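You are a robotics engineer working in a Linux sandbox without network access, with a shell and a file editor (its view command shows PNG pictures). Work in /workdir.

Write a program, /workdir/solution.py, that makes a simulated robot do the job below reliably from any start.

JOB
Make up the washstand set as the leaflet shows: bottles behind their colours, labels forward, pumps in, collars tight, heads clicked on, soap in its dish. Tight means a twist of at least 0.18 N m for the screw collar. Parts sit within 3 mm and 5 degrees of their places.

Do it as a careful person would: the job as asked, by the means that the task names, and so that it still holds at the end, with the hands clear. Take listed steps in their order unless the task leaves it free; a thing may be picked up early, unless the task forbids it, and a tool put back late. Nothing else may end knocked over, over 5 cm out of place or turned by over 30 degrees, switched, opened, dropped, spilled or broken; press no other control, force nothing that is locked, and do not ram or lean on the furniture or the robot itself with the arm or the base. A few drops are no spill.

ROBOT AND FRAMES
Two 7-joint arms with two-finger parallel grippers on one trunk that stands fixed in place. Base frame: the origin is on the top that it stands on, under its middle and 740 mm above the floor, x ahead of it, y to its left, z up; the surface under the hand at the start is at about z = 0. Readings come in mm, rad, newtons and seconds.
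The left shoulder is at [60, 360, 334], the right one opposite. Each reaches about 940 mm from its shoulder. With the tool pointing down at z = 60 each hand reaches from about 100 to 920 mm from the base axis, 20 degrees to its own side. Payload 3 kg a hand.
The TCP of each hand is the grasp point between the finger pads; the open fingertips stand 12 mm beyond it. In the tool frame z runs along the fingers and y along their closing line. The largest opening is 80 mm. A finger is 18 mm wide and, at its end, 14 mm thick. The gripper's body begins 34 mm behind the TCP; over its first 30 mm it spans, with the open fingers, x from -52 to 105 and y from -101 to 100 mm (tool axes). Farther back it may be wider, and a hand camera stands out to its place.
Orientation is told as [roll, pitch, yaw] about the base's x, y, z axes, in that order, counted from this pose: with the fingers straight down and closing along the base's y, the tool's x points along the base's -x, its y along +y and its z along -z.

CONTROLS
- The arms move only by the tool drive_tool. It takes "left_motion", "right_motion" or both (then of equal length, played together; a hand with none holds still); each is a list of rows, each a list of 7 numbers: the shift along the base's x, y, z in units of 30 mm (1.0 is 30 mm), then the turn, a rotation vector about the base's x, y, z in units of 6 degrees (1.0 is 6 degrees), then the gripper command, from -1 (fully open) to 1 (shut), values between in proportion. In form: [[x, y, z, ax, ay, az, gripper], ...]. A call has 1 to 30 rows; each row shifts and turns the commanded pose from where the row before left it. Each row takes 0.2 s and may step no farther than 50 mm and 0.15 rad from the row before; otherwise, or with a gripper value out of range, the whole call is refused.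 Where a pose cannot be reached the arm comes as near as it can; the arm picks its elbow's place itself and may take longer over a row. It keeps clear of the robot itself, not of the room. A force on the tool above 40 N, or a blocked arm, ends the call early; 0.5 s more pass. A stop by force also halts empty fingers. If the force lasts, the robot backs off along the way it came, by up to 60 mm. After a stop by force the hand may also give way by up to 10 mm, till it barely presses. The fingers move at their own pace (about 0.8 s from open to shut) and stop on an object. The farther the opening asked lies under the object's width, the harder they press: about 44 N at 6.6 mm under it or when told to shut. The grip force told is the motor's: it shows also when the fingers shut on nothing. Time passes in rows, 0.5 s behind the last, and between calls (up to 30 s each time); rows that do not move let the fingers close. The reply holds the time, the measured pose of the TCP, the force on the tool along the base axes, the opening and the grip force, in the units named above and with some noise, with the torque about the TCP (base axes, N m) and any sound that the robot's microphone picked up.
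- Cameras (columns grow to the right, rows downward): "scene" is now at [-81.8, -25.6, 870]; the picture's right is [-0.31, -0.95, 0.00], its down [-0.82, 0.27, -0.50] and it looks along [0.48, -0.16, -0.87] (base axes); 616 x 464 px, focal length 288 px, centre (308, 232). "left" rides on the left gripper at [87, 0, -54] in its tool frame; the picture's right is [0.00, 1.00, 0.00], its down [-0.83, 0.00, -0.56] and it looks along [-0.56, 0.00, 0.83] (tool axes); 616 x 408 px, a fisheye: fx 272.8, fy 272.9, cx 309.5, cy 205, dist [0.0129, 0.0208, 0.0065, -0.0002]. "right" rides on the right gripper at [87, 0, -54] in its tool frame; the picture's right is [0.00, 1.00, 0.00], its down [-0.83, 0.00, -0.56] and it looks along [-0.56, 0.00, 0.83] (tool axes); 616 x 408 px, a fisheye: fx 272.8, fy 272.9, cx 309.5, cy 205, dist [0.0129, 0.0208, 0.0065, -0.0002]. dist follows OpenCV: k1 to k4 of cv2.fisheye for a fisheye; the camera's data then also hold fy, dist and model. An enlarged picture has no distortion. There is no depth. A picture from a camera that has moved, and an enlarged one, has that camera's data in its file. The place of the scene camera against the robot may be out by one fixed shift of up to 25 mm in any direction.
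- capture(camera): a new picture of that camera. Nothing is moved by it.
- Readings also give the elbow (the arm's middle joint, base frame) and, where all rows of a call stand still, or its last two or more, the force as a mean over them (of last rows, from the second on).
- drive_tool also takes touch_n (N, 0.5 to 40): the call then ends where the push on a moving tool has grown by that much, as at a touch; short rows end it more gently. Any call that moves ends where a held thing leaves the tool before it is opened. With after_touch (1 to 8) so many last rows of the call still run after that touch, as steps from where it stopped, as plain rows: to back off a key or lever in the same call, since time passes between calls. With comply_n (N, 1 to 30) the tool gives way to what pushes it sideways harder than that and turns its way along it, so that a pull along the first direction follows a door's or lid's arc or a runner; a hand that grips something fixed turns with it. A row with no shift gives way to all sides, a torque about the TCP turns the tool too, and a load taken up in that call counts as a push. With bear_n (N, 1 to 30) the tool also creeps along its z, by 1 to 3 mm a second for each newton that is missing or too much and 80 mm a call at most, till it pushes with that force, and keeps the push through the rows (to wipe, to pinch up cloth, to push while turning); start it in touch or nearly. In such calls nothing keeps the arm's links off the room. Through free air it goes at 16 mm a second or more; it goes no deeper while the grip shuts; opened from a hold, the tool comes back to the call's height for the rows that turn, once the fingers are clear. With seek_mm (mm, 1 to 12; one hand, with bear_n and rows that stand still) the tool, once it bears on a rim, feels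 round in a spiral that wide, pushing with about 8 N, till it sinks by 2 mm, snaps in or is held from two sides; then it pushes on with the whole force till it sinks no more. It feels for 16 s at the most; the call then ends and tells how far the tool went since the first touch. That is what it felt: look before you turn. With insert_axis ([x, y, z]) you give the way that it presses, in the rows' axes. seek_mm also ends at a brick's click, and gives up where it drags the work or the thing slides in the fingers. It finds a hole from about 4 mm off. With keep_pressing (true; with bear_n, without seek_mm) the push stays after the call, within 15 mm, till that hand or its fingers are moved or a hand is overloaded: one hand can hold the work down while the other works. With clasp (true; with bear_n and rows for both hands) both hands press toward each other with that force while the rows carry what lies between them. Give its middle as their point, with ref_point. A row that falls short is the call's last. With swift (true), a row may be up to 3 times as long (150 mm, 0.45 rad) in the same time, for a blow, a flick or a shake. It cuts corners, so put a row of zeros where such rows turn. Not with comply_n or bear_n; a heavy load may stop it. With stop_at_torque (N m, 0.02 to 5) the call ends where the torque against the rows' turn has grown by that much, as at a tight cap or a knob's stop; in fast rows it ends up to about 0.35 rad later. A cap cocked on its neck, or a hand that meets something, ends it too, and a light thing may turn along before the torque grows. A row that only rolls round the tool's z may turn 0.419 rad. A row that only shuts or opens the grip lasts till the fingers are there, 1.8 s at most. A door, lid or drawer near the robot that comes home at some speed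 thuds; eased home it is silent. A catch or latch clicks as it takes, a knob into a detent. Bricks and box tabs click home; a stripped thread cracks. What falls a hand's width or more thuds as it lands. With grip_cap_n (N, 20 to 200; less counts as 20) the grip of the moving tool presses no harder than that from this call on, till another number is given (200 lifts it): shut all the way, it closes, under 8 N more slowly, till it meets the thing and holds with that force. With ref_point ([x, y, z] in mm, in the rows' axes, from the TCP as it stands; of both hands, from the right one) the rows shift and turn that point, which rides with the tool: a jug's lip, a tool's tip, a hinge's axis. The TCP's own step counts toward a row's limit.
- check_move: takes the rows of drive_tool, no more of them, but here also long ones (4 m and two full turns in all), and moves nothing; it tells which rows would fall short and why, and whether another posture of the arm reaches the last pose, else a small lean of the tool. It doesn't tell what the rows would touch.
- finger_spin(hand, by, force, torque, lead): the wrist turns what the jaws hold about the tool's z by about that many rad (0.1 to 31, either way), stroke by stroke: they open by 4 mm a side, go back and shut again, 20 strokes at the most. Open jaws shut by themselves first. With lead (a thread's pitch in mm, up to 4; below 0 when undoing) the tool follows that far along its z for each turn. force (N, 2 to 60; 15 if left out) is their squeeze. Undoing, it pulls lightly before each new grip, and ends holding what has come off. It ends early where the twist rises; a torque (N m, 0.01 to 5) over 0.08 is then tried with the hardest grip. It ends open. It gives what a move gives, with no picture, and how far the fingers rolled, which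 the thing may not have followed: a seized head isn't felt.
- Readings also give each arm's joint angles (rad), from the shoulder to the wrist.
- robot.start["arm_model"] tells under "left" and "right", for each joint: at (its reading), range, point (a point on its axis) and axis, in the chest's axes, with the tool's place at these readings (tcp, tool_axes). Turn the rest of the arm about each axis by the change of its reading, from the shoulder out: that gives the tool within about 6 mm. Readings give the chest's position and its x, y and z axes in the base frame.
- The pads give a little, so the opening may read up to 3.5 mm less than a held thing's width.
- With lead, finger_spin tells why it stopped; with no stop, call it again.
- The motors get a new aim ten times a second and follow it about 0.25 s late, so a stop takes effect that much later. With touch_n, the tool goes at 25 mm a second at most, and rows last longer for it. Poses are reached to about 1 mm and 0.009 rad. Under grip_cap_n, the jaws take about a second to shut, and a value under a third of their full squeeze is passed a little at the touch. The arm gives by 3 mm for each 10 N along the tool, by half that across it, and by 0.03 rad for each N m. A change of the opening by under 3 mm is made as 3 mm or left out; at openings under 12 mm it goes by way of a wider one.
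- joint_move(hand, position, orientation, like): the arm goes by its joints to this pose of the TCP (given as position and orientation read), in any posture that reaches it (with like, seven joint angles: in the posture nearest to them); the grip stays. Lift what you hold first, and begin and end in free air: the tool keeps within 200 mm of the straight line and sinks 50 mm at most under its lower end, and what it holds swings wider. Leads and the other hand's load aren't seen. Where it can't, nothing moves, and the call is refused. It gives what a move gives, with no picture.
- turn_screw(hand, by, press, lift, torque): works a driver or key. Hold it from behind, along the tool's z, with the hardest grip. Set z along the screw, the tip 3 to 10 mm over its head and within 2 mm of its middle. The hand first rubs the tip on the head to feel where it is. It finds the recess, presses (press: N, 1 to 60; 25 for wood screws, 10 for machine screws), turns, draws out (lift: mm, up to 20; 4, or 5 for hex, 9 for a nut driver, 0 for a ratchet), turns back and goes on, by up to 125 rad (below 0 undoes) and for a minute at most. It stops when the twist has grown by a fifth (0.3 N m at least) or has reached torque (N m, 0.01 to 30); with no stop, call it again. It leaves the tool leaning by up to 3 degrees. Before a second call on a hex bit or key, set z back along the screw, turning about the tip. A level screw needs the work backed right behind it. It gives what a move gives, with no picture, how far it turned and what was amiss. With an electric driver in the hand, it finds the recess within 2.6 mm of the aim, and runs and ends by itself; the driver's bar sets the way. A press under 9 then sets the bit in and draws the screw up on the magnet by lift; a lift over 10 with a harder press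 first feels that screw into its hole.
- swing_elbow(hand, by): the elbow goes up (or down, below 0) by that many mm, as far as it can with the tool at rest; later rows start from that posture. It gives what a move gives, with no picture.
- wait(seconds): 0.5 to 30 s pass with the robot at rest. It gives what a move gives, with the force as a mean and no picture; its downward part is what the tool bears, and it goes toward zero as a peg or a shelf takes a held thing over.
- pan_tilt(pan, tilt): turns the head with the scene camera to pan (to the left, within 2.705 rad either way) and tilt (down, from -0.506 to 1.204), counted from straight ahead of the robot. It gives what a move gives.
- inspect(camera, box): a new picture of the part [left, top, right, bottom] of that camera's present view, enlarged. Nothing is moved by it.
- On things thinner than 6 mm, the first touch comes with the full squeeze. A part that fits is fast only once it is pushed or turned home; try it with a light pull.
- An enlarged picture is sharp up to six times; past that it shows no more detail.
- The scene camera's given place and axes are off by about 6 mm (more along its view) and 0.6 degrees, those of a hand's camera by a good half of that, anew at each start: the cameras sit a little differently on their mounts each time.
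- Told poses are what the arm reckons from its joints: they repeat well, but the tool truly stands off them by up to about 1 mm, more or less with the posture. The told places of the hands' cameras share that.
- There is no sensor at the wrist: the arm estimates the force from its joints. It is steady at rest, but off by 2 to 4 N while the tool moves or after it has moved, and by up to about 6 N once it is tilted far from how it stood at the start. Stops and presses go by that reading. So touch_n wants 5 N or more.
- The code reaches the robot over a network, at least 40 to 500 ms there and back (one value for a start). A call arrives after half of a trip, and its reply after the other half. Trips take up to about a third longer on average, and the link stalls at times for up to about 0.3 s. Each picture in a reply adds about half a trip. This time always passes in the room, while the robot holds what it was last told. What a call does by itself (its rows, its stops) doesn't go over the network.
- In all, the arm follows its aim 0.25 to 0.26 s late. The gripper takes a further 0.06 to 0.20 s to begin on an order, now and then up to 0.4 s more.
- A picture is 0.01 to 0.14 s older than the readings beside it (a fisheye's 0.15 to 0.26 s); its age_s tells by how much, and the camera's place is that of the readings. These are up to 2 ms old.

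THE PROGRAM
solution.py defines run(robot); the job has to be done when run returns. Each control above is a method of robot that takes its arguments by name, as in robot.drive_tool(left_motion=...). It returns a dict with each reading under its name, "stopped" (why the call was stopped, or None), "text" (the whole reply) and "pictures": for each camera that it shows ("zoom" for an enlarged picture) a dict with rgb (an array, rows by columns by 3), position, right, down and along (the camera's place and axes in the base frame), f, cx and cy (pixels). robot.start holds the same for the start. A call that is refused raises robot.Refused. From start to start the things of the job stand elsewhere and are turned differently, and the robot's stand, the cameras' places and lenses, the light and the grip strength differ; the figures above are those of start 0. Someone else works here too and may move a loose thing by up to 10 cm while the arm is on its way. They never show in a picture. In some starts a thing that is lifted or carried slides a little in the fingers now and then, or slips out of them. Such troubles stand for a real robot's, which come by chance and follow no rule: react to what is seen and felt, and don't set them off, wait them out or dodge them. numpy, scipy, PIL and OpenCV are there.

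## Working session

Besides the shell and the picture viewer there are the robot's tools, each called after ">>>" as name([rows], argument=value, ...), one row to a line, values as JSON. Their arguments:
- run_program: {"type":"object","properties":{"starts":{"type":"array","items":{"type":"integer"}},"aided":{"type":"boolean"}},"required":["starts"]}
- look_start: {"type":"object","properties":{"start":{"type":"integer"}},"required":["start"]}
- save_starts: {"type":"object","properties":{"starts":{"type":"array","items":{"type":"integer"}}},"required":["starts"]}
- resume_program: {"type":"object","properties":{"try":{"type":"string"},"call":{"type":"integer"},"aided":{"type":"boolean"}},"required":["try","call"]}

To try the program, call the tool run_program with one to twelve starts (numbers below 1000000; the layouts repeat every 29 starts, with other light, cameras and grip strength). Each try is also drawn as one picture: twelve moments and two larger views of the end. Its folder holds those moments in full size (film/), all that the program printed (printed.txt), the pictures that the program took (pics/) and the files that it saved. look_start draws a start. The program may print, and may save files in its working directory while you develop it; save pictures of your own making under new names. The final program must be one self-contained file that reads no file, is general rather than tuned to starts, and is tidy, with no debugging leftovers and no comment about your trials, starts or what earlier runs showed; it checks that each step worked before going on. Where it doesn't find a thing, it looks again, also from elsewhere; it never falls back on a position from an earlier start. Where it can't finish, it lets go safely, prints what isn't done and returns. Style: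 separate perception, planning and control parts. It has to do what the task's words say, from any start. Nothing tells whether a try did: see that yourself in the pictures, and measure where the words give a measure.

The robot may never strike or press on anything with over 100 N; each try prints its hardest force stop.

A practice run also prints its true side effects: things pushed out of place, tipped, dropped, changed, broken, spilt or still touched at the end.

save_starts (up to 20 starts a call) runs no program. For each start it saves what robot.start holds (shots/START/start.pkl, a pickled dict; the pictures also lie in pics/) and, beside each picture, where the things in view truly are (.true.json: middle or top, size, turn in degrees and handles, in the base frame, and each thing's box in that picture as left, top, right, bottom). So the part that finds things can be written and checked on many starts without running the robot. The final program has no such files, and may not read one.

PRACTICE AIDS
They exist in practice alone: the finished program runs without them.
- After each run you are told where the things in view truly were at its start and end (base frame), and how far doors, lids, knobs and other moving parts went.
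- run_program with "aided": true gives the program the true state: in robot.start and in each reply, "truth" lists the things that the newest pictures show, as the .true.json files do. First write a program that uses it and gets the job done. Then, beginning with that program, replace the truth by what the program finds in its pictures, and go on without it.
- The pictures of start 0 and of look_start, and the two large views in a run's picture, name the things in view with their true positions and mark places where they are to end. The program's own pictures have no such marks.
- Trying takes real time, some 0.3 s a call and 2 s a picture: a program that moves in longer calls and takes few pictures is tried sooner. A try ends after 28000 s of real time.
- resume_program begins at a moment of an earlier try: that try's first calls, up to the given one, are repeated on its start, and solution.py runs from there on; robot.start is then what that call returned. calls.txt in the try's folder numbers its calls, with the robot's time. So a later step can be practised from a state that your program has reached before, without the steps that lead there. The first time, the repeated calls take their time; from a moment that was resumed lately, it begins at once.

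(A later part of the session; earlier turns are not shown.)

```bash
cd /workdir && cat src/p5_control.py src/p6_job.py
```

```text
# ======================================================================================
# Control
# ======================================================================================

LEFT_SHOULDER = SHOULDER * (1, -1, 1)


def told_pose(reading, hand):
    rotation = Rotation.from_euler('xyz', reading[hand + '_orientation']).as_matrix() @ TOOL_DOWN
    return make_pose(reading[hand + '_position'], rotation)


def rows_between(start, goal, step, opening):
    """drive_tool's rows for a straight move in steps of at most so many mm."""
    shift = goal[:3, 3] - start[:3, 3]
    twist = rotation_vector(goal[:3, :3] @ start[:3, :3].T)
    count = int(max(1, np.ceil(np.linalg.norm(shift) / step), np.ceil(np.linalg.norm(twist) / 0.13)))
    grip = np.clip(1 - opening / 40, -1, 1)
    return [[float(value) for value in (*shift / count / 30, *twist / count / (6 * DEG), grip)]] * count


def park_left_arm(robot):
    """Lifts the left hand straight up, then draws it in high above the work."""
    start = told_pose(robot.start, 'left')
    lifted, parked = start.copy(), start.copy()
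    lifted[2, 3] = max(start[2, 3], 420)
    parked[:3, 3] = LEFT_SHOULDER + 350 * unit((start[:3, 3] - LEFT_SHOULDER) * (1, 1, 0)) + 366 * UP
    robot.drive_tool(left_motion=rows_between(start, lifted, 35, 80) + rows_between(lifted, parked, 35, 80))


class Arm:
    """Moves the right arm, takes pictures with its camera and keeps the newest readings."""

    def __init__(self, robot, calibration):
        self.robot, self.calibration = robot, calibration
        self.reading = dict(robot.start)
        self.lens = {key: value for key, value in robot.start['pictures']['right'].items() if key != 'rgb'}
        self.aim = self.tool         # the commanded pose
        self.opening = 80.0          # the commanded opening

    @property
    def tool(self):
        return told_pose(self.reading, 'right')

    @property
    def joints(self):
        return np.array(self.reading['right_joint angles'])

    @property
    def width(self):
        return self.reading['right_grip_width']

    def call(self, control, **arguments):
        try:
            reply = getattr(self.robot, control)(**arguments)
        except self.robot.Refused as refusal:
            raise Trouble(f'{control} was refused: {refusal}') from None
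        self.reading.update(reply)
        return reply

    def trace(self, poses, step=35, **options):
        """Moves the tool through the poses in straight lines. Tells whether it got through with no stop."""
        legs = list(zip([self.aim, *poses], [*poses, poses[-1]]))
        rows = [row for start, goal in legs for row in rows_between(start, goal, step, self.opening)]
        for first in range(0, len(rows), 30):
            reply = self.call('drive_tool', right_motion=rows[first:first + 30], **options)
            if reply['stopped']:
                self.aim = self.tool
                if 'force on the tool changed' not in reply['stopped'] and 'torque' not in reply['stopped']:
                    raise Trouble(f'the move was stopped: {reply["stopped"]}')
                return False
        self.aim = poses[-1]
        return True

    def glide(self, goal, step=35):
        """Moves the tool in a straight line through free air."""
        self.trace([goal], step)
        if np.linalg.norm(self.tool[:3, 3] - goal[:3, 3]) > 4 or angle_between(self.tool, goal) > 3 * DEG:
            raise Trouble('the arm fell short')

    def feel(self, goal, step=3, force=7):
        """Moves the tool slowly in a straight line. Tells whether it touched something on the way."""
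        return not self.trace([goal], step, touch_n=force)

    def settle(self, goal):
        """Glides to a pose and takes out what the arm then stands off it."""
        self.glide(goal)
        miss = goal[:3, 3] - self.tool[:3, 3]
        if np.linalg.norm(miss[:2]) > 0.5:
            self.glide(shifted(goal, miss))

    def mean_twist(self):
        """The torque on the resting tool about the vertical, as a mean of some readings."""
        return np.mean([self.call('wait', seconds=0.5)['right_torque'][2] for _ in range(4)])

    def grip(self, opening, **options):
        self.opening = opening
        self.call('drive_tool', right_motion=rows_between(self.aim, self.aim, 1, opening), **options)

    def swing(self, joints, tool=None):
        """Goes by the joints to a posture, or to the one next to it that has the tool at the given pose."""
        tool = arm_frames(joints[None])[0][0] if tool is None else tool
        orientation = Rotation.from_matrix(tool[:3, :3] @ TOOL_DOWN).as_euler('xyz')
        reply = self.call('joint_move', hand='right', position=tool[:3, 3].tolist(),
                          orientation=orientation.tolist(), like=joints.tolist())
        self.aim = tool
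        if reply['stopped'] or np.linalg.norm(self.tool[:3, 3] - tool[:3, 3]) > 5:
            self.aim = self.tool
            raise Trouble(f'the arm was stopped on its way: {reply["stopped"]}')

    def follow(self, route):
        """Swings through the postures of a route, in pieces so short that the tool's path stays known."""
        for start, goal in zip(route, route[1:]):
            ends = arm_frames(np.linspace(start, goal, 3))[0][:, :3, 3]
            bulge = np.linalg.norm(ends[1] - (ends[0] + ends[2]) / 2)
            if abs(goal - start).max() > 0.004:
                for joints in np.linspace(start, goal, 2 + int(np.sqrt(bulge / 35)))[1:]:
                    self.swing(joints)

    def as_picture(self, data):
        return Picture(data, self.calibration, (self.tool, hand_screens(self.width)))

    def capture(self):
        return self.as_picture(self.call('capture', camera='right')['pictures']['right'])

    def zoom(self, points, margin):
        """An enlarged picture of the points, with so many mm around them."""
        camera = self.tool @ CAMERA_IN_TOOL @ self.calibration.mount
        local = place(inverse(camera), points)
        pixels = to_pixels(self.lens, local)
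        middle = (pixels.min(0) + pixels.max(0)) / 2
        half = np.ptp(pixels, axis=0).max() / 2 + margin * self.lens['f'] / np.linalg.norm(local, axis=1).min()
        half = np.clip(half, 40, 200)
        middle = np.clip(middle, half, np.array([616, 408]) - half)
        box_ = [int(value) for value in (*middle - half, *middle + half)]
        return self.as_picture(self.call('inspect', camera='right', box=box_)['pictures']['zoom'])


# ======================================================================================
# The job
# ======================================================================================

TRIES = 4
LIKELY = 0.4                 # a fit with a lower score is taken as a miss


class Worker:
    """Finds the parts and moves them about."""

    def __init__(self, robot):
        self.calibration = Calibration()
        self.arm = Arm(robot, self.calibration)
        self.scene = Scene()
        self.caddy = self.stand = None
        self.held = self.grasp = None        # the part in the fingers, and the tool's pose in that part's frame

    @property
    def load(self):
        return self.held and (self.grasp, self.held.shape.boxes)

    def travel(self, tool, opening=None):
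        """Takes the hand to a pose, round or over what is in the way, and sets empty fingers to an opening."""
        arm = self.arm
        joints, strain = postures(tool[None])
        if np.isinf(strain[0]):
            raise Trouble('a pose is out of reach')
        obstacles = Obstacles(self.scene.others(self.held))
        arm.follow(plan_route(obstacles, arm.joints, joints[0], arm.width, self.load))
        if opening is not None and opening != arm.opening:
            arm.grip(opening)

    def look_at(self, points, margin, distance=230, **wishes):
        self.travel(best_view(self.scene.things, points, distance, self.arm.joints, **wishes), 80)
        return self.arm.zoom(points, margin)

    def sweep(self):
        """Wide pictures of the whole table."""
        pictures = []
        for tool in survey_poses():
            self.travel(tool, 80)
            pictures.append(self.arm.capture())
        return pictures

    def explore(self):
        """Finds the leaflet, the caddy, the stand and the parts, and calibrates the camera on the caddy."""
        arm, scene = self.arm, self.scene
        arm.glide(raised(arm.tool, max(0, 380 - arm.tool[2, 3])))
        wide = self.sweep()
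        self.calibration.wood = wood_tints(wide)
        found = []
        for name, shape, find in (('leaflet', LEAFLET, find_leaflet), ('caddy', CADDY, find_caddy),
                                  ('stand', STAND, find_stand)):
            score, pose = find(wide, scene.screens())
            dbg(name, round(score, 2))
            if score < 0.5:
                raise Trouble(f'the {name} was not found')
            found.append(scene.add(name, shape, pose, 'pale'))
        leaflet, self.caddy, self.stand = found
        wall = scene.add('wall', WALL, leaflet.pose)

        self.calibrate(wide)
        leaflet.pose = wall.pose = fit_pose(wide, LEAFLET, 'pale', leaflet.pose, ON_TABLE,
                                            scene.screens(leaflet, wall), COARSE[2:] + FINE[:2]).pose
        self.find_pumps()
        for colour in BOTTLE_COLOURS:
            self.find_parts(wide, colour, [BOTTLES])
        self.find_parts(wide, 'pink', [SOAPS])
        self.find_parts(wide, 'black', 3 * [COLLARS, HEADS])
        dbg_scene(self)

    def calibrate(self, wide):
        """Looks at the caddy from all sides and fits its pose together with the camera's mount."""
        caddy, close = self.caddy, []
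        for side in (170, 80, -10, -100):
            close.append(self.look_at(caddy.corners, 0, 250, heading=azimuth_of(caddy.middle) + side * DEG,
                                      leans=(0, 12), lowest=175))
        fit = fit_pose(close + wide, CADDY, 'pale', caddy.pose, (30, 30, 0.3, 0.002, 0.002, 0.3),
                       self.scene.screens(caddy), COARSE[1:] + FINE, mount_slack=(4, 4, 4, 0.008, 0.008, 0.008))
        dbg('calibrated', fit.sharp, self.calibration.mount[:3, 3], rotation_vector(self.calibration.mount[:3, :3]) / DEG)
        if fit.sharp < 0.6:
            raise Trouble('the caddy is not where it seemed to be')
        caddy.pose = flat_pose(*fit.pose[:2, 3], 0, yaw_of(fit.pose))
        self.colours = mark_colours(close, caddy)

    def find_pumps(self):
        """Fits the pumps in their stand, and the stand to them."""
        stand = self.stand
        holes = [stand.pose @ flat_pose(x, 0, STAND_TOP) for x in STAND_HOLES]
        picture = self.look_at(np.array([hole[:3, 3] + 15 * UP for hole in holes]), 35, lowest=220)
        fits = [fit_pose([picture], INSERT, 'pale', hole, resting_slack(INSERTS, hole), self.scene.screens())
                for hole in holes]
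        dbg('pumps', [round(fit.score, 2) for fit in fits])
        pumps = [self.scene.add('pump', INSERT, fit.pose, 'pale', INSERTS) for fit in fits if fit.score > LIKELY]
        if len(pumps) == 3:
            row = np.array([pump.pose[:2, 3] for pump in pumps])
            stand.pose = flat_pose(*row.mean(0), 0, np.arctan2(*(row[2] - row[0])[::-1]))

    def find_parts(self, wide, colour, kinds):
        """Takes a close look at each spot of a colour in the wide pictures, till parts of these kinds are found."""
        scene, missing = self.scene, list(kinds)
        height, radius = (70, 28) if BOTTLES in kinds else (17, 24 if SOAPS in kinds else 16)
        for strength, spot in find_spots(wide, colour, height, radius, scene.things)[:len(kinds) + 4]:
            if not missing:
                break
            if any(np.linalg.norm((thing.middle - spot)[:2]) < 20 for thing in scene.things if thing.kind):
                continue
            try:
                picture = self.look_at(spot + box_corners(box(radius, radius, height)), 30, lowest=175)
            except Trouble:
                continue
            kind, fit = identify([picture], set(kinds), colour, spot, scene.screens(), standing=True)
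            dbg('spot', colour, round(strength, 2), spot, kind.name, round(fit.score, 2), fit.seen)
            if fit.score > LIKELY and kind in missing:
                missing.remove(kind)
                name = f'{colour} bottle' if kind is BOTTLES else kind.name
                part = scene.add(name, kind.shape, fit.pose, colour, kind)
                if kind is BOTTLES:
                    self.find_label(part, [picture])

    def find_label(self, bottle, pictures):
        """Looks round a bottle till its label is found, and makes that side the front of its frame."""
        for _ in range(5):
            signs = label_signs(pictures, bottle, self.scene.screens(bottle))
            side = label_side(signs)
            dbg('label', signs, side)
            if side is not None:
                bottle.pose = bottle.pose @ flat_pose(0, 0, 0, side * np.pi / 2)
                return
            open_sides = np.flatnonzero(~(signs < 0.25)) if not (signs < 0.25).all() else np.arange(4)
            facing = yaw_of(bottle.pose) + (open_sides[len(pictures) % len(open_sides)] + 1) * np.pi / 2
            try:
                pictures.append(self.look_at(bottle.corners, 10, 250, heading=facing, leans=(-20, -8, 4), lowest=175))
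            except Trouble:
                pictures.append(pictures[-1])
        raise Trouble(f'the label of the {bottle.name} was not found')

    def take(self, part, pick, put, width, lift):
        """Looks at a part from above its grasp, grips it and lifts it."""
        arm, scene = self.arm, self.scene
        self.travel(raised(part.pose @ pick, HOVER), min(80, width + PICK_PLAY))
        fit = fit_pose([arm.zoom(part.corners, 15)], part.shape, part.colour, part.pose,
                       resting_slack(part.kind, part.pose), scene.screens(part), COARSE[1:] + FINE)
        moved = np.linalg.norm(place(fit.pose, part.shape.middle) - part.middle)
        dbg('take', part.name, 'score', round(fit.score, 2), 'seen', round(fit.seen, 2), 'moved', round(moved, 1), vs_truth(part, fit.pose))
        if fit.score < LIKELY:
            raise Trouble(f'the {part.name} is not where it was')
        turned, part.pose = angle_between(fit.pose, part.pose), fit.pose
        if moved > 5 or turned > 10 * DEG:
            raise Trouble(f'the {part.name} has moved')
        arm.settle(raised(part.pose @ pick, HOVER))
        if arm.feel(raised(arm.aim, -HOVER), step=5, force=8):
            arm.glide(raised(arm.aim, HOVER))
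            raise Trouble(f'the hand met something at the {part.name}')
        arm.grip(0, grip_cap_n=part.kind.squeeze)
        dbg('width', arm.width, width, arm.reading['right_grip_force'])
        if not -4 < arm.width - width < 2.5:
            arm.grip(min(80, width + PICK_PLAY))
            arm.glide(raised(arm.aim, HOVER))
            raise Trouble(f'the grip missed the {part.name}')
        self.held, self.grasp = part, put
        arm.trace([raised(arm.aim, 16)], step=4)
        arm.glide(raised(arm.aim, lift - 16), step=12)

    def aim_load(self, seat):
        """Sees how the load sits in the fingers and where its seat is, till it hangs right above that."""
        arm, scene, part = self.arm, self.scene, self.held
        for _ in range(TRIES):
            over = raised(seat.goal() @ self.grasp, seat.rise)
            obstacles = Obstacles(scene.others(part), seat.hosts)
            peep = peep_pose(obstacles, over, arm.width, self.load, seat.landmarks())
            if np.linalg.norm(peep[:3, 3] - arm.tool[:3, 3]) > 70 or angle_between(peep, arm.tool) > 30 * DEG:
                self.travel(peep)
            else:
                arm.glide(peep, step=12)
            part.pose = arm.tool @ inverse(self.grasp)
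            picture = arm.zoom(np.vstack([part.corners, seat.landmarks()]), 8)
            fit = fit_held(picture, part, self.grasp, scene.screens(part))
            dbg('held', part.name, 'score', round(fit.score, 2), 'seen', round(fit.seen, 2), 'slip', (inverse(part.pose) @ fit.pose)[:3, 3], round(angle_between(fit.pose, part.pose) / DEG, 1), vs_truth(part, fit.pose))
            if fit.score < LIKELY:
                raise Trouble(f'the {part.name} is not seen in the fingers')
            part.pose, self.grasp = fit.pose, inverse(fit.pose) @ arm.tool
            seat.refit(picture, scene)
            better = raised(seat.goal() @ self.grasp, seat.rise)
            if np.linalg.norm(better[:3, 3] - over[:3, 3]) < 4 and angle_between(better, over) < 3 * DEG:
                arm.settle(better)
                return
        raise Trouble(f'the {part.name} does not come to rest in the fingers')

    def lower(self, seat):
        """Lowers the load till it touches. Tells how far above its goal it then is."""
        arm = self.arm
        bottom = raised(arm.aim, -seat.rise - 4)
        if not (seat.rise > 40 and arm.feel(raised(bottom, 30), step=5)):
            arm.feel(bottom, step=2.5)
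        return arm.tool[2, 3] - bottom[2, 3] - 4

    def let_go(self):
        """Opens the fingers a little and draws them off upward."""
        arm, part = self.arm, self.held
        part.pose = arm.tool @ inverse(self.grasp)
        arm.grip(min(80, arm.width + PUT_PLAY + 1))
        self.held = self.grasp = None
        arm.glide(raised(arm.aim, HOVER), step=10)


@dataclass
class Seat:
    """Where a part goes: a pose in the frame of its host, met from straight above."""
    host: Thing
    pose: np.ndarray
    rise: float                  # the part hangs clear this far above its goal
    catch: float                 # a touch higher than this above the goal is a miss
    marks: np.ndarray            # points of the host that the camera needs to see
    hosts: list                  # the things that the fingers work close to
    facing: Thing                # the thing that gives the direction

    def goal(self):
        return flat_pose(*place(self.host.pose, self.pose[:3, 3]), yaw_of(self.facing.pose))

    def landmarks(self):
        return place(self.host.pose, self.marks)

    def refit(self, picture, scene):
        host = self.host
        slack = (3, 3, 0.3, 0.003, 0.003, 1e-4 if host.shape is INSERT else 0.02)
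        fit = fit_pose([picture], host.shape, host.colour, host.pose, slack, scene.screens(host), COARSE[3:] + FINE)
        dbg('host', host.name, 'score', round(fit.score, 2), 'sharp', round(fit.sharp, 2), 'seen', round(fit.seen, 2), 'moved', (fit.pose - host.pose)[:3, 3], vs_truth(host, fit.pose))
        if fit.sharp < LIKELY:
            raise Trouble(f'the {host.name} is not where it was')
        host.pose = fit.pose


class Washstand(Worker):
    """Makes up the set, step by step."""

    def seat_for(self, kind, pocket):
        caddy, stack = self.caddy, self.stacks.get(pocket, [])
        if kind is SOAPS:
            return Seat(caddy, DISH, 40, 3, rectangle(0, DISH[1, 3], 35, 24, LEDGE_TOP)[:, 0], [], caddy)
        if kind is BOTTLES:
            return Seat(caddy, flat_pose(POCKET_X[pocket], POCKET_Y, POCKET_FLOOR), 45, 3,
                        rectangle(POCKET_X[pocket], POCKET_Y, 40, 40, BLOCK_TOP)[:, 0], [], caddy)
        if kind is INSERTS:
            return Seat(stack[0], make_pose(NECK_TOP * UP), 120, 2.5, ring(12, NECK_TOP, 8), stack, caddy)
        stem = np.vstack([ring(4, z, 4) for z in (16, 25, 34)])
        if kind is COLLARS:
            return Seat(stack[1], make_pose((COLLAR_LOOSE - NECK_TOP) * UP), 52, 10, stem, stack, caddy)
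        return Seat(stack[1], make_pose((HEAD_HOME - NECK_TOP) * UP), 24, 6.3, stem, stack, caddy)

    def install(self, kind, pocket):
        """Fetches a part of this kind and sets it in its place."""
        arm, scene, seat = self.arm, self.scene, self.seat_for(kind, pocket)
        lift = 120 if kind is INSERTS else HOVER
        options = [(*plan, part) for part in scene.loose(kind, self.colours[pocket] if kind is BOTTLES else None)
                   for plan in plan_transfer(scene.things, part, seat.goal(), seat.rise, [self.stand] * (kind is INSERTS),
                                             seat.hosts, lift)[:1]]
        if not options:
            raise Trouble(f'no {kind.name} can be taken to its place')
        cost, pick, put, width, part = min(options, key=lambda option: option[0])
        dbg('==', part.name, pocket, 'cost', round(cost, 1), 'lean', round(np.degrees(np.arctan2(pick[2, 0], -pick[2, 2]))), 't', arm.reading['t'])
        self.take(part, pick, put, width, lift)
        for _ in range(TRIES):
            self.aim_load(seat)
            height = self.lower(seat)
            dbg('touch at', round(height, 1))
            if height < seat.catch:
                break
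            arm.glide(raised(arm.aim, seat.rise - height), step=10)
        else:
            raise Trouble(f'the {part.name} does not go into its place')
        if kind is HEADS:
            arm.feel(raised(arm.aim, -height - 6), step=1.5, force=12)
        self.let_go()
        part.pose = raised(seat.goal(), 0)
        self.check(part, seat.goal())
        part.seated = True
        self.stacks.setdefault(pocket, []).append(part)

    def check(self, part, goal):
        """Measures a part in its place. Tells its shift from the goal, its tilt and its turn."""
        slack = (3, 3, 3, 0.05, 0.05, 0.1 if part.kind.look_alike else 1e-4)
        points = part.corners if part.kind is not INSERTS else place(part.pose, ring(12, 0, 4).tolist() + [(0, 0, 34)])
        fit = fit_pose([self.arm.zoom(points, 15)], part.shape, part.colour, part.pose, slack,
                       self.scene.screens(part), COARSE[2:] + FINE)
        shift, spin = (fit.pose - goal)[:3, 3], wrap(yaw_of(fit.pose) - yaw_of(goal))
        dbg('check', part.name, 'score', round(fit.score, 2), 'seen', round(fit.seen, 2), 'shift', shift, 'tilt', round(tilt_of(fit.pose) / DEG, 1), 'spin', round(spin / DEG, 1), vs_truth(part, fit.pose))
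        if fit.score < LIKELY:
            raise Trouble(f'the {part.name} is not seen in its place')
        part.pose = fit.pose
        return shift, tilt_of(fit.pose), spin

    def tighten(self, pocket):
        """Screws a collar down, stroke by stroke, till the fingers slip on it with more than the asked twist."""
        arm, stack = self.arm, self.stacks[pocket]
        collar = stack[2]
        grasp, angle = plan_strokes(self.scene.things, stack, collar)
        dbg('strokes of', round(angle / DEG), 'lean', round(np.degrees(np.arctan2(grasp[2, 0], -grasp[2, 2]))))
        centre, lowest = collar.pose[:2, 3], POCKET_FLOOR + COLLAR_TIGHT

        def hand(height, turned):
            return flat_pose(*centre, height, -turned) @ grasp
        height, squeeze, total, tight = POCKET_FLOOR + COLLAR_LOOSE, COLLARS.squeeze, 0, 0
        self.travel(hand(height + HOVER, 0), 46)
        if arm.feel(hand(height, 0), step=5, force=8):
            raise Trouble('the hand met something at the collar')
        while tight < 2 and total < 10 * np.pi:
            turns = np.linspace(0, angle if not tight else 30 * DEG, 1 + round((angle if not tight else 30 * DEG) / (7.2 * DEG) + 0.49))
            heights = np.maximum(lowest, height - THREAD_PITCH * turns / (2 * np.pi))
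            arm.grip(0, grip_cap_n=squeeze)
            arm.trace([hand(*pair) for pair in zip(heights[1:], turns[1:])], stop_at_torque=0.45)
            turned = wrap(heading_of(hand(0, 0)) - heading_of(arm.tool))
            height, total = np.interp(turned, turns, heights), total + max(turned, 10 * DEG)
            twist = arm.mean_twist() if total > 3.5 * np.pi else None
            arm.grip(44)
            twist = 0 if twist is None else twist - arm.mean_twist()
            dbg('stroke', round(total / DEG), 'twist', round(twist, 3), 'z', round(height, 1), 'width', arm.width, 'q', arm.joints)
            tight = tight + 1 if twist > 0.22 else 0
            if total > 6.5 * np.pi and not tight:
                squeeze = min(squeeze + 4, 40)
            if tight < 2:
                arm.trace([hand(height, back) for back in np.linspace(turned, 0, len(turns))[1:]])
        arm.glide(raised(arm.aim, HOVER), step=10)
        collar.pose = flat_pose(*centre, lowest)
        self.check(collar, collar.pose)

    def click(self, pocket):
        """Pushes a head home with the shut fingertips."""
        arm, stack = self.arm, self.stacks[pocket]
        head = stack[3]
        goal = flat_pose(*head.pose[:2, 3], POCKET_FLOOR + HEAD_HOME, yaw_of(self.caddy.pose))
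        tool = plan_push(self.scene.things, stack, place(goal, 23.7 * UP))
        self.travel(raised(tool, 30))
        arm.grip(0, grip_cap_n=20)
        arm.feel(raised(tool, 8), step=5)
        touched = arm.feel(raised(tool, -18), step=1.2, force=30)
        dbg('pushed', touched, round(arm.tool[2, 3] - tool[2, 3], 1), arm.reading['right_force'])
        arm.glide(raised(tool, 30), step=6)
        arm.grip(60)
        self.check(head, goal)

    def make_up(self):
        self.stacks = {}
        self.explore()
        pockets = sorted(range(3), key=lambda k: radius_of(place(self.caddy.pose, (POCKET_X[k], POCKET_Y, 0))))
        for kind, finish in ((BOTTLES, None), (INSERTS, None), (COLLARS, self.tighten), (HEADS, self.click)):
            for pocket in pockets:
                self.install(kind, pocket)
                if finish:
                    finish(pocket)
        self.install(SOAPS, None)
        self.look_at(self.caddy.corners + 60 * UP, 40, 330, lowest=250)


def run(robot):
    park_left_arm(robot)
    Washstand(robot).make_up()
```

```bash
cd /workdir && cat src/p2_see.py src/p3_find.py
```

```text
# ======================================================================================
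# Perception
# ======================================================================================

CAMERA_IN_TOOL = make_pose((86.4, 0, -53.9), [[0, -0.8267, -0.5626], [1, 0, 0], [0, -0.5626, 0.8267]])
COARSE = (14, 10, 7, 5, 3.5)     # how far an outline looks for its edges, step by step
FINE = (2.5, 1.6, 1.0, 0.7, 0.7)


def ramp(values, low, high):
    return np.clip((values - low) / (high - low), 0, 1)


# How like a colour a pixel is, from its red/green, blue/green and brightness against the wood's.
COLOURS = {
    'yellow': lambda r, b, v: ramp(-b - r, 0.4, 0.8) * ramp(r, -0.6, -0.4) * ramp(v, -1.3, -0.9),
    'green': lambda r, b, v: ramp(-r - 0.5 * b, 0.35, 0.65) * ramp(r, -0.35, -0.55) * ramp(b, 0.5, 0.3),
    'purple': lambda r, b, v: ramp(b, 0.55, 0.85) * ramp(r, -0.3, -0.15),
    'pink': lambda r, b, v: (ramp(r + 0.55 * b, 0.0, 0.1) * ramp(r, 0.45, 0.3) * ramp(b, 0.06, 0.18)
                             * ramp(b, 0.75, 0.6) * ramp(v, -0.8, -0.5)),
    'black': lambda r, b, v: ramp(v - 0.9 * np.clip(b, -0.3, 0.45), -0.8, -1.3) * ramp(b, 0.9, 0.7)
                             * ramp(r, -0.7, -0.5),
    'pale': lambda r, b, v: (ramp(b - r, 0.25, 0.5) * ramp(b, 0.8, 0.65) * ramp(r, -0.55, -0.42)
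                             * ramp(r, -0.04, -0.12) * ramp(v, -1.0, -0.6)),
    'wood': lambda r, b, v: (ramp(b - r, 0.5, 0.3) * ramp(b, -0.65, -0.45) * ramp(abs(r + 0.4 * b), 0.22, 0.12)
                             * ramp(v, -1.5, -1.1)),
}


def tints(rgb):
    logs = np.log(cv2.GaussianBlur(rgb.astype(np.float32), (0, 0), 0.7) + 6)
    return np.dstack([logs[..., 0] - logs[..., 1], logs[..., 2] - logs[..., 1], logs.max(2)])


def read(image, pixels):
    """The image's values at pixel places given as rows of (column, row) pairs."""
    return cv2.remap(image, pixels.astype(np.float32), None, cv2.INTER_LINEAR, borderMode=cv2.BORDER_REPLICATE)


def to_pixels(lens, local):
    """Projects points that are given in the camera's axes."""
    x, y, z = np.moveaxis(local, -1, 0)
    if lens.get('model') == 'fisheye':
        across = np.hypot(x, y) + 1e-9
        angle = np.minimum(np.arctan2(across, z), 1.5)
        gain = angle * np.polyval(np.r_[lens['dist'][::-1], 1], angle ** 2) / across
    else:
        gain = 1 / np.maximum(z, 1.0)
    return np.stack([lens['cx'] - 0.5 + lens['f'] * gain * x,
                     lens['cy'] - 0.5 + lens.get('fy', lens['f']) * gain * y], -1)


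def crosses(start, ways, boxes):
    """Which of the lines from a start, each as long as its way, meet any of the boxes."""
    low, high = ((boxes[:, side, None] - start) / ways for side in (0, 1))
    enter, leave = np.minimum(low, high).max(2), np.maximum(low, high).min(2)
    return ((enter < leave) & (enter < 1) & (leave > 0)).any(0)


def blocked(eye, points, blockers):
    """Which of the points lie behind or inside any of the (pose, boxes) pairs, seen from the eye."""
    hidden = np.zeros(len(points), bool)
    for pose, boxes in blockers:
        back, boxes = inverse(pose), np.array(boxes)
        start = place(back, eye)
        ways = place(back, points) - start
        ways[abs(ways) < 1e-9] = 1e-9
        near = crosses(start, ways, np.array([[boxes[:, 0].min(0), boxes[:, 1].max(0)]]))
        hidden[near] |= crosses(start, ways[near], boxes)
    return hidden


@dataclass
class Calibration:
    """What is learnt about the hand camera at the start."""
    mount: np.ndarray = field(default_factory=lambda: np.eye(4))   # its true pose against the told one
    wood: np.ndarray = None                                        # the table's tints


class Picture:
    """A picture of the hand camera, with the hand as it stood."""

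    def __init__(self, data, calibration, hand):
        self.rgb, self.calibration, self.hand = data['rgb'], calibration, hand
        self.lens = {key: value for key, value in data.items() if key != 'rgb'}
        left, _, right = np.linalg.svd(np.stack([data['right'], data['down'], data['along']], 1))
        self.told = make_pose(data['position'], left @ right)
        self.maps = {}

    @property
    def camera(self):
        return self.told @ self.calibration.mount

    @property
    def eye(self):
        return self.camera[:3, 3]

    def project(self, points):
        camera = self.camera
        return to_pixels(self.lens, (points - camera[:3, 3]) @ camera[:3, :3])

    def shows(self, points, blockers=()):
        pixels = self.project(points)
        inside = ((pixels > 4) & (pixels < np.array(self.rgb.shape[1::-1]) - 5)).all(1)
        inside &= unit(points - self.eye) @ self.camera[:3, 2] > 0.5
        inside[inside] = ~blocked(self.eye, points[inside], [self.hand, *blockers])
        return inside

    def map(self, name):
        """The smoothed picture ('rgb'), or how like a colour each pixel is."""
        if name not in self.maps:
            if name == 'rgb':
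                self.maps[name] = cv2.GaussianBlur(self.rgb.astype(np.float32), (0, 0), 0.8)
            else:
                against_wood = np.moveaxis(tints(self.rgb) - self.calibration.wood, 2, 0)
                self.maps[name] = COLOURS[name](*against_wood).astype(np.float32)
        return self.maps[name]

    def likeness(self, colour, points):
        return read(self.map(colour), self.project(points)[None])[0]


def spread_along(edges, lengths, step):
    """Evenly spaced points on the edges, and the edge that each lies on."""
    ends = np.cumsum(lengths)
    marks = np.arange(step / 2, ends[-1], step)
    index = np.searchsorted(ends, marks)
    share = ((ends[index] - marks) / lengths[index])[:, None]
    return edges[index, 0] * share + edges[index, 1] * (1 - share), index


def outline(picture, shape, pose, count=160):
    """Points of the shape's outline and creases: places, outward normals in the picture, which are outline."""
    pieces = [place(pose, piece) for piece in shape.pieces]
    mask = np.zeros(picture.rgb.shape[:2], np.uint8)
    edges = []
    for piece in pieces:
        pixels = np.clip(picture.project(piece), -1e4, 1e4).astype(np.float32)
        hull = cv2.convexHull(pixels, clockwise=False, returnPoints=False)[:, 0]
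        cv2.fillConvexPoly(mask, np.round(pixels[hull] * 16).astype(np.int32), 1, shift=4)
        edges.append(loop(piece[hull]))
    outer_count = sum(map(len, edges))
    edges = np.vstack(edges + [place(pose, shape.creases)])
    along = np.diff(picture.project(edges), axis=1)[:, 0]
    lengths = np.linalg.norm(along, axis=1) + 1e-9
    points, index = spread_along(edges, lengths, lengths.sum() / count)
    normals, outer = unit(along[index])[:, ::-1] * (1, -1), index < outer_count
    covered = read(mask, (picture.project(points) + 2.5 * normals)[None])[0] > 0
    keep = ~(outer & covered)
    return points[keep], normals[keep], outer[keep]


@dataclass
class Edges:
    """Edges found next to a shape's outline in one picture."""
    points: np.ndarray       # on the shape
    slopes: np.ndarray       # mm that the outline moves outward for a mm that a point moves
    offsets: np.ndarray      # mm from the outline out to the edge
    strengths: np.ndarray
    contrasts: np.ndarray    # the thing's colour inside the outline less that outside; nan at creases
    pixel: float             # mm for a pixel
    total: int               # outline points, the hidden ones too


def find_edges(picture, shape, colour, pose, reach, blockers):
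    points, normals, outer = outline(picture, shape, pose)
    total = len(points)
    shown = picture.shows(points, blockers)
    if shown.sum() < 8:
        return None
    points, normals, outer = points[shown], normals[shown], outer[shown]
    pixels = picture.project(points)
    slopes = np.stack([((picture.project(points + 0.1 * axis) - pixels) * normals).sum(1) / 0.1
                       for axis in np.eye(3)], 1)
    scales = np.linalg.norm(slopes, axis=1)
    steps = np.maximum(reach * scales, 2.5) / 10
    line = pixels[:, None] + normals[:, None] * (steps[:, None] * np.arange(-15, 16))[..., None]

    rgb, own = read(picture.map('rgb'), line), read(picture.map(colour), line)
    change = np.linalg.norm(rgb[:, 6:27] - rgb[:, 4:25], axis=2) / np.minimum(2 * steps, 2.5)[:, None]
    sums = np.cumsum(own, 1)
    fall = (sums[:, 4:25] - sums[:, 0:21] - sums[:, 9:30] + sums[:, 5:26]) / 4
    belief = np.where(outer[:, None], 0.08 + np.maximum(fall, 0), 0.5)
    softened = change / (change + 0.25 * rgb[:, 5:26].mean(2) + 8)
    best = (softened * belief * np.exp(-0.5 * (np.arange(-10, 11) / 8) ** 2))[:, 1:-1].argmax(1) + 1
    rows = np.arange(len(points))
    for _ in range(3):
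        best = np.clip(best + change[rows[:, None], best[:, None] + (-1, 0, 1)].argmax(1) - 1, 1, 19)
    before, peak, after = (change[rows, best + side] for side in (-1, 0, 1))
    between = np.clip(0.5 * (after - before) / np.maximum(2 * peak - before - after, 1e-6), -1, 1)
    strengths = ramp(softened[rows, best], 0.04, 0.2) * ramp(belief[rows, best], -0.1, 0.4)

    gap = np.maximum(1.2 * scales, 2)[:, None] * normals
    inner, beyond = read(picture.map(colour), np.stack([pixels - gap, pixels + gap]))
    return Edges(points, slopes / scales[:, None], (best + between - 10) * steps / scales, strengths,
                 np.where(outer, inner - beyond, np.nan), 1 / np.median(scales), total)


@dataclass
class Fit:
    pose: np.ndarray
    seen: float = 0.0        # share of the outline that is in view
    contrast: float = 0.0    # how much the thing's colour ends at the outline
    sharp: float = 0.0       # share of the outline in view with an edge right on it

    @property
    def score(self):
        return (self.contrast + self.sharp) / 2 * min(1.0, self.seen / 0.25)


def fit_pose(pictures, shape, colour, pose, slack, blockers=(), reaches=COARSE + FINE,
             axes=np.eye(3), mount_slack=None):
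    """Moves the shape from a first pose till its outline lies on the pictures' edges.

    slack tells how far the pose may be out, along and about the given axes. With mount_slack
    the camera's mount is corrected in the same go.
    """
    first, calibration = pose, pictures[0].calibration
    firmness = 1 / np.r_[slack, np.full(6, 1e-6) if mount_slack is None else mount_slack] ** 2
    found = []
    for reach in reaches:
        centre = place(pose, shape.middle)
        own = [] if shape.pieces else [(pose, [extent + [[0.4], [-0.4]] for extent in shape.boxes])]
        found = [(picture, find_edges(picture, shape, colour, pose, reach, [*blockers, *own]))
                 for picture in pictures]
        found = [(picture, edges) for picture, edges in found if edges]
        if not found:
            return Fit(pose)
        rates = np.vstack([np.hstack([
            edges.slopes @ axes, np.cross(edges.points - centre, edges.slopes) @ axes,
            -edges.slopes @ picture.camera[:3, :3],
            -np.cross(edges.points - picture.eye, edges.slopes) @ picture.camera[:3, :3]])
            for picture, edges in found])
        offsets = np.concatenate([edges.offsets for _, edges in found])
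        noise = np.concatenate([np.full(len(edges.points), max(0.15, 0.6 * edges.pixel, reach / 5))
                                for _, edges in found])
        trust = np.concatenate([edges.strengths * 30 / edges.total for _, edges in found]) / noise ** 2
        drift = np.r_[(centre - place(first, shape.middle)) @ axes,
                      rotation_vector(pose[:3, :3] @ first[:3, :3].T) @ axes,
                      calibration.mount[:3, 3], rotation_vector(calibration.mount[:3, :3])]
        drift[6:] *= mount_slack is not None
        step = np.zeros(12)
        for width in (4, 2, 1.5, 1.5):
            weights = trust / (1 + ((offsets - rates @ step) / (width * noise)) ** 2) ** 2
            step = np.linalg.solve((rates.T * weights) @ rates + np.diag(firmness),
                                   rates.T @ (weights * offsets) - firmness * drift)
        move = make_pose(centre + axes @ step[:3], from_rotation_vector(axes @ step[3:6]))
        pose = move @ shifted(pose, -centre)
        if mount_slack is not None:
            calibration.mount = calibration.mount @ make_pose(step[6:9], from_rotation_vector(step[9:]))
    sharp = np.concatenate([(abs(e.offsets) < max(0.45, 1.2 * e.pixel)) & (e.strengths > 0.15) for _, e in found])
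    contrasts = np.concatenate([edges.contrasts for _, edges in found])
    contrasts = contrasts[~np.isnan(contrasts)] if shape.pieces else sharp
    seen = max(len(edges.points) / edges.total for _, edges in found)
    return Fit(pose, seen, contrasts.mean() if len(contrasts) else 0.0, sharp.mean())


CELL = 4.0
TABLE = np.stack(np.meshgrid(np.arange(-120, 880, CELL), np.arange(-840, 300, CELL), indexing='ij'), -1)
ON_TABLE = (30, 30, 0.01, 1e-4, 1e-4, 0.3)       # the slack of a thing that stands on the table


def table_points(height):
    return np.dstack([TABLE, np.full(TABLE.shape[:2], height)]).reshape(-1, 3)


def patch(x, y):
    """Points all over a rectangle, given by its spans."""
    (left, near), (right, far) = box(x, y, 0)[:, :2]
    return sheet((left, near), np.array((right - left, 0)), np.array((0, far - near)), (2, 2))


def wood_tints(pictures):
    """The usual tints of the table, from the stretch before the arm where most of it is bare."""
    points = table_points(0)[::7]
    points = points[(abs(points[:, 0] - 330) < 230) & (abs(points[:, 1] + 280) < 330)]
    return np.median(np.vstack([read(tints(picture.rgb), picture.project(points[picture.shows(points)])[None])[0]
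                                for picture in pictures if picture.shows(points).any()]), 0)


def plan_views(pictures, colours, height, blockers=()):
    """Maps of the table: how like each colour a place at this height looks in the pictures that show it."""
    points = table_points(height)
    sums, weights = np.zeros((len(colours),) + TABLE.shape[:2]), 1e-9
    for picture in pictures:
        sights = points - picture.eye
        weight = picture.shows(points, blockers) * (sights[:, 2] / (sights ** 2).sum(1)) ** 2 * 1e5
        weight, pixels = weight.reshape(TABLE.shape[:2]), picture.project(points).reshape(TABLE.shape)
        sums += [weight * read(picture.map(colour), pixels) for colour in colours]
        weights += weight
    return (sums / weights).astype(np.float32)


def match_pattern(terms, angles):
    """The flat pose at which a pattern suits best, and how well. Its terms are (map, points, weight)."""
    half = int(max(np.linalg.norm(points, axis=1).max() for _, points, _ in terms) / CELL) + 1
    best = (-np.inf, None)
    for angle in angles:
        score = 0
        for chart, points, weight in terms:
            cells = np.round(points @ turn(2, angle)[:2, :2].T / CELL).astype(int) + half
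            kernel = np.zeros((2 * half + 1,) * 2, np.float32)
            np.add.at(kernel, tuple(cells.T), weight / len(points))
            score = score + cv2.filter2D(chart, -1, kernel, borderType=cv2.BORDER_CONSTANT)
        if score.max() > best[0]:
            best = (score.max(), flat_pose(*TABLE.reshape(-1, 2)[score.argmax()], 0, angle))
    return best


def find_leaflet(pictures, blockers):
    """The leaflet, by its pale foot edge with wood before it and on both sides."""
    pale, wood = plan_views(pictures, ('pale', 'wood'), 0, blockers)
    sides = np.vstack([patch((-250, -216), (-20, 12)), patch((216, 250), (-20, 12))])
    score, pose = match_pattern([(pale - wood, patch(208, (2, 22)), 1), (wood - pale, patch(208, (-22, -2)), 1),
                                 (wood - pale, sides, 0.6)], np.arange(-180, 30, 3) * DEG)
    pose = pose @ flat_pose(0, 96.5)
    return score / 2.6, fit_pose(pictures, LEAFLET, 'pale', pose, ON_TABLE, blockers, COARSE).pose


def find_caddy(pictures, blockers):
    """The caddy, as a pale slab on the wood with a row of coloured marks across its middle."""
    pale, *marks = plan_views(pictures, ('pale',) + BOTTLE_COLOURS, 30, blockers)
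    around = np.vstack([patch(140, (80, 92)), patch(140, (-92, -80)), patch((128, 140), 80), patch((-140, -128), 80)])
    row = np.vstack([patch((x - 20, x + 20), 4) for x in POCKET_X])
    score, pose = match_pattern([(pale, patch(120, 70), 1), (pale, around, -1), (sum(marks), row, 1)],
                                np.arange(0, 180, 4) * DEG)
    fits = [fit_pose(pictures, CADDY, 'pale', pose @ flat_pose(0, 0, 0, way), ON_TABLE, blockers, COARSE + FINE[:2])
            for way in (0, np.pi)]
    return score / 2, max(fits, key=lambda fit: fit.sharp).pose


def find_stand(pictures, blockers):
    """The pumps' stand, by the row of pale pump tops on its wooden beam."""
    pale, wood = plan_views(pictures, ('pale', 'wood'), STAND_TOP + 4, blockers)
    tops = np.vstack([patch((x - 8, x + 8), 8) for x in STAND_HOLES])
    between = np.vstack([patch((x - 8, x + 8), 14) for x in (-86, -30, 30, 86)])
    score, pose = match_pattern([(pale, tops, 1), (wood - pale, between, 0.5)], np.arange(0, 180, 4) * DEG)
    return score / 1.5, pose


def find_spots(pictures, colour, height, radius, things):
    """Places where something of this colour and size may lie outside the known things, the likeliest first."""
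    def blurred(chart, reach):
        return cv2.GaussianBlur(chart, (0, 0), reach / CELL)
    own, wood = plan_views(pictures, (colour, 'wood'), height, [thing.screen for thing in things])
    peaks = (blurred(own, 0.55 * radius) - blurred(own, 2 * radius)) * ramp(blurred(wood, 3 * radius), 0.1, 0.6)
    highest = cv2.dilate(peaks, np.ones((2 * int(radius / CELL) + 1,) * 2))
    cells = np.flatnonzero((peaks == highest) & (peaks > 0.07))
    cells = cells[np.argsort(-peaks.flat[cells])]
    return list(zip(peaks.flat[cells], table_points(height)[cells]))


def mark_colours(pictures, caddy):
    """The colour of the mark before each pocket."""
    def likeness(colour, x):
        mark = place(caddy.pose, sheet((x - 18, MARK_Y - 2, BLOCK_TOP), np.array((36, 0, 0)), np.array((0, 4, 0)), (4, 4)))
        return sum(picture.likeness(colour, mark).mean() for picture in pictures if picture.shows(mark).all())
    return max(itertools.permutations(BOTTLE_COLOURS), key=lambda order: sum(map(likeness, order, POCKET_X)))


def label_signs(pictures, bottle, blockers):
    """For each side of a bottle, from its front on round, how much it looks labelled (nan: not seen)."""
    label = sheet((-15, -26, 42), np.array((30, 0, 0)), np.array((0, 0, 18)), (4, 4))
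    plain = sheet((-15, -26, 80), np.array((30, 0, 0)), np.array((0, 0, 4)), (4, 4))
    signs = np.full(4, np.nan)
    for side in range(4):
        pose, readings = bottle.pose @ flat_pose(0, 0, 0, side * np.pi / 2), []
        for picture in pictures:
            points = place(pose, label)
            facing = unit(picture.eye - points.mean(0)) @ -pose[:3, 1]
            shown = picture.shows(points, blockers)
            if facing > 0.2 and shown.mean() > 0.5:
                own = picture.likeness(bottle.colour, points[shown]).mean()
                readings.append((picture.likeness(bottle.colour, place(pose, plain)).mean() - own, facing))
        if readings:
            values, weights = zip(*readings)
            signs[side] = np.average(values, weights=weights)
    return signs


def label_side(signs):
    """The side that bears the label, or None while that is open."""
    labelled, plain = np.flatnonzero(signs > 0.55), np.flatnonzero(signs < 0.25)
    if len(labelled) == 1:
        return labelled[0]
    return 6 - plain.sum() if len(plain) == 3 else None


def resting_slack(kind, pose):
    """How far a part that rests on something may be from where it is thought to be."""
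    if tilt_of(pose) > 20 * DEG:
        return 20, 20, 3, 0.1, 0.1, 0.4
    return 20, 20, 3 if kind is HEADS else 0.3, 0.003, 0.003, 0.3 if kind.look_alike else 1e-4


def identify(pictures, kinds, colour, spot, blockers, standing):
    """The kind and the fit that best explain what is seen at a spot."""
    tries = []
    for kind in kinds:
        for rest in kind.rests:
            upright = tilt_of(rest) < DEG
            if standing and not upright:
                continue
            for angle in np.arange(0, (kind.look_alike or 1) if upright else 360, 30) * DEG:
                pose = flat_pose(0, 0, 4 * (kind is HEADS and upright), angle) @ rest
                pose = shifted(pose, (spot - place(pose, kind.shape.bulk)) * (1, 1, 0))
                fit = fit_pose(pictures, kind.shape, colour, pose, resting_slack(kind, pose), blockers, COARSE[:4])
                tries.append((kind, fit))
    tries.sort(key=lambda pair: -pair[1].contrast)
    return max(((kind, fit_pose(pictures, kind.shape, colour, fit.pose, resting_slack(kind, fit.pose), blockers,
                                COARSE[3:] + FINE)) for kind, fit in tries[:5]), key=lambda pair: pair[1].score)


def fit_held(picture, part, grasp, blockers):
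    """Fits a part in the fingers, which may have slid or swivelled between the pads since the grasp."""
    tool = picture.hand[0]
    across = tool[:3, 1]
    level = unit(np.cross(across, UP))
    axes = np.stack([level, across, np.cross(level, across)], 1)
    slack = (3, 0.6, 3, 1.5 * DEG, 6 * DEG, (8 if part.kind is HEADS else 1.5) * DEG)
    fits = []
    for slide, swivel in itertools.product((0, 7, 14), (0, -12, 12, -25, 25)):
        slip = make_pose((0, 0, PAD_DEPTH), turn(1, swivel * DEG)) @ make_pose((0, 0, -PAD_DEPTH))
        pose = raised(tool @ slip @ inverse(grasp), -slide)
        fits.append(fit_pose([picture], part.shape, part.colour, pose, slack, blockers, COARSE[2:] + FINE, axes))
        if fits[0].score > part.kind.sure:
            break
    return max(fits, key=lambda fit: fit.score)


class Scene:
    """What is known to be on the table."""

    def __init__(self):
        self.things = [Thing('mast', MAST, np.eye(4)), Thing('arm foot', ARM_FOOT, flat_pose(*SHOULDER[:2]))]

    def add(self, *arguments):
        self.things.append(Thing(*arguments))
        return self.things[-1]

    def others(self, *left_out):
        return [thing for thing in self.things if thing not in left_out]

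    def screens(self, *left_out):
        return [thing.screen for thing in self.others(*left_out)]

    def loose(self, kind, colour=None):
        return [thing for thing in self.things
                if thing.kind is kind and not thing.seated and colour in (None, thing.colour)]
```

```bash
cd /workdir && cat dev/build.py dev/truth.py dev/rec.py dev/base.py dev/show.py; ls runs; ls dev
```

```text
"""build.py [final | extra files...]: joins the parts into solution.py"""
import sys,glob,re
parts=sorted(glob.glob('src/p*.py'),key=lambda f:f.split('/')[1].split('_')[0])
text=''.join(open(f).read() for f in parts)
if sys.argv[1:]==['final']:
    text=''.join(l for l in text.splitlines(True) if not l.lstrip().startswith("dbg"))
else:
    text+=''.join('\n\n'+open(f).read() for f in sys.argv[1:])+open('dev/rec.py').read()
compile(text,'solution.py','exec'); open('solution.py','w').write(text); print(len(text.splitlines()),'lines')
def true_of(part,pose,truth):
    key={'pump':'insert','head':'pump head'}.get(part.name,part.name.replace(' bottle',' pump bottle'))
    ts=[t for t in truth or [] if key in t['name']]; m=place(pose,part.shape.middle)
    return min(ts,key=lambda t:np.linalg.norm(np.array(t['centre'])-m)) if ts else None
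def vs_truth(part,pose):
    t=true_of(part,pose,_REC.truth)
    if not t: return ''
    m=place(pose,{'pump':(0,0,-35.5),'head':(0,-11.5,12),'collar':(0,0,9.2)}.get(part.name,part.shape.middle))
    y='' if part.kind and not part.kind.look_alike else f" yaw {wrap(np.degrees(yaw_of(pose))-t['yaw'],180 if part.name in('soap','stand') else 360):.1f}"
    return f"|err {(m-t['centre']).round(1)}{y} tilt {tilt_of(pose)/DEG:.1f}/{t['tilt']}"
def dbg_scene(w):
    seen={}
    for n,k,r in _REC.log:
        if isinstance(r,dict):
            for t in r.get('truth') or []: seen[t['name'],tuple(t['centre'])]=t
    if not seen: return
    old,_REC.truth=_REC.truth,list(seen.values())
    print('  scene:','; '.join(t.name+vs_truth(t,t.pose)[4:].split(' tilt')[0] for t in w.scene.things if t.name not in('mast','arm foot','wall')),w.colours); _REC.truth=old


# ---- development recorder (not part of the final program) ----
import pickle as _pickle, time as _time, traceback as _tb
class _Recorder:
    def __init__(s, robot):
        s._r=robot; s.start=robot.start; s.Refused=robot.Refused; s.log=[('start',{},s._pack(robot.start))]; s.truth=robot.start.get('truth'); s.seen={}
    def _pack(s,r):
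        r=dict(r)
        if r.get('pictures'): r['pictures']={k:{**v,'rgb':cv2.imencode('.png',v['rgb'],[cv2.IMWRITE_PNG_COMPRESSION,1])[1].tobytes()} for k,v in r['pictures'].items()}
        return r
    def __getattr__(s,name):
        def f(**k):
            try: r=getattr(s._r,name)(**k)
            except s.Refused as e:
                s.log.append((name,k,str(e))); print(f'  [{len(s.log)-1}] REFUSED',name,e); raise
            s.log.append((name,k,s._pack(r)))
            if r.get('truth'): s.truth=r['truth']
            odd=[l for l in r['text'].split('\n') if not l.startswith(('t:','left_','right_','chest','head pan','left joints','right joints','taken')) and 'times; it has an f' not in l and 'changed by as much as was asked' not in l and l.strip()]
            if odd and name!='check_move': print(f'  [{len(s.log)-1}] {name}:',' | '.join(odd)[:400])
            return r
        return f
_REC=None
def dbg(*a): print(f'  [{len(_REC.log)-1}]' if _REC else '',*a)
_run=run
def run(robot):
    global _REC
    np.set_printoptions(precision=2,suppress=True,linewidth=200)
    _REC=_Recorder(robot); t0=_time.process_time()
    try: _run(_REC)
    except Exception: _tb.print_exc(file=__import__('sys').stdout)
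    finally:
        _pickle.dump(_REC.log,open('log.pkl','wb')); print('calls',len(_REC.log)-1,'pictures',sum(l[0] in('capture','inspect') for l in _REC.log),'cpu',round(_time.process_time()-t0))
import sys,pickle,json,glob,os,time; sys.path.insert(0,'.')
for f in sorted(glob.glob('src/p*.py'),key=lambda f:f.split('/')[1].split('_')[0]): exec(compile(open(f).read(),f,'exec'))
from mont import mont
np.set_printoptions(precision=2,suppress=True,linewidth=200)
def layout(s):
    T={}
    for c in ('scene','left','right'):
        j=json.load(open(f'shots/{s}/pics/000_{c}.true.json')); j=j if isinstance(j,list) else j.get('things',j)
        for t in j: T[(t['name'],tuple(t['centre']))]=t
    return list(T.values())
def true_pose(t):
    n=t['name']; x,y,z=t['centre']; a=t['yaw']*DEG
    if 'pump head' in n: return flat_pose(x-11.5*np.sin(a),y+11.5*np.cos(a),z-12,a)
    if 'insert' in n: return flat_pose(x,y,z+35.5,a)
    return flat_pose(x,y,t['foot_top_z'][0],a)
def true_things(ts):
    out=[]
    for t in ts:
        n=t['name']; T=true_pose(t)
        if 'caddy' in n: out.append(Thing('caddy',CADDY,T,'pale'))
        elif 'bottle' in n: out.append(Thing(n.split()[0]+' bottle',BOTTLE,T,n.split()[0],BOTTLES))
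        elif 'insert' in n: out.append(Thing('pump',INSERT,T,'pale',INSERTS))
        elif 'collar' in n: out.append(Thing('collar',COLLAR,T,'black',COLLARS))
        elif 'pump head' in n: out.append(Thing('head',HEAD,T,'black',HEADS))
        elif 'soap' in n: out.append(Thing('soap',SOAP,T,'pink',SOAPS))
        elif 'leaflet' in n: out+=[Thing('leaflet',LEAFLET,T),Thing('wall',WALL,T)]
    ins=[t for t in out if t.kind is INSERTS]
    if len(ins)==3: out.append(Thing('stand',STAND,flat_pose(*np.mean([t.pose[:2,3] for t in ins],0),0,yaw_of(ins[0].pose))))
    return out+[Thing('mast',MAST,np.eye(4)),Thing('arm foot',ARM_FOOT,flat_pose(*SHOULDER[:2]))]
def dbg(*a): print(*a)
def load(run):
    run=glob.glob(f'runs/{int(run):03d}_*')[0] if str(run).isdigit() else run
    L=pickle.load(open(run+'/log.pkl','rb'))
    for n,k,r in L:
        if isinstance(r,dict):
            for v in (r.get('pictures') or {}).values(): v['rgb']=cv2.imdecode(np.frombuffer(v['rgb'],np.uint8),1)
    return L
def pictures_of(L,cal):
    st={}; out=[]
    for i,(n,k,r) in enumerate(L):
        if not isinstance(r,dict): continue
        st.update(r)
        if n in('capture','inspect'):
            p=Picture(list(r['pictures'].values())[0],cal,(told_pose(st,'right'),hand_screens(st['right_grip_width']))); p.truth=r.get('truth'); p.call=i; p.st=dict(st); out.append(p)
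    return out
"""show.py run cols scale calls...: montage of a run's pictures (a:b = range of calls)"""
import sys,glob,cv2,os; sys.path.insert(0,'.')
from mont import mont
run=sys.argv[1]; run=run if os.path.isdir(run) else 'runs/'+run
fs=sorted(glob.glob(run+'/pics/*.png'),key=lambda f:int(os.path.basename(f).split('_')[0])); num=lambda f:int(os.path.basename(f).split('_')[0]); sel=[]
for a in sys.argv[4:]:
    lo,hi=(map(int,a.split(':')) if ':' in a else (int(a),int(a))); sel+=[f for f in fs if lo<=num(f)<=hi and num(f)>0]
mont('tmp/a.png',sel,int(sys.argv[2]),True,float(sys.argv[3]))
002_start1
003_start0
004_start0
005_start0
006_start0
007_start0
008_start0
009_start0
009_start12
010_start0
010_start1
010_start2
010_start3
010_start4
010_start5
010_start6
010_start7
010_start8
010_start9
011_start10
011_start11
011_start12
011_start13
011_start14
011_start15
011_start16
011_start17
011_start18
011_start19
012_start0
ba.py
ba2.py
base.py
build.py
colstat.py
e0.npy
kin0.py
look_hand.py
m_bottle.py
m_mast.py
m_rest.py
measure.py
ml.py
par.sh
rec.py
show.py
t_cal.py
t_find.py
t_label.py
t_lay.py
t_maps.py
t_pink.py
t_plan.py
t_soap.py
truth.py
x2.py
x3.py
x4.py
x5.py
x6.py
xlib.py
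y1.py
```

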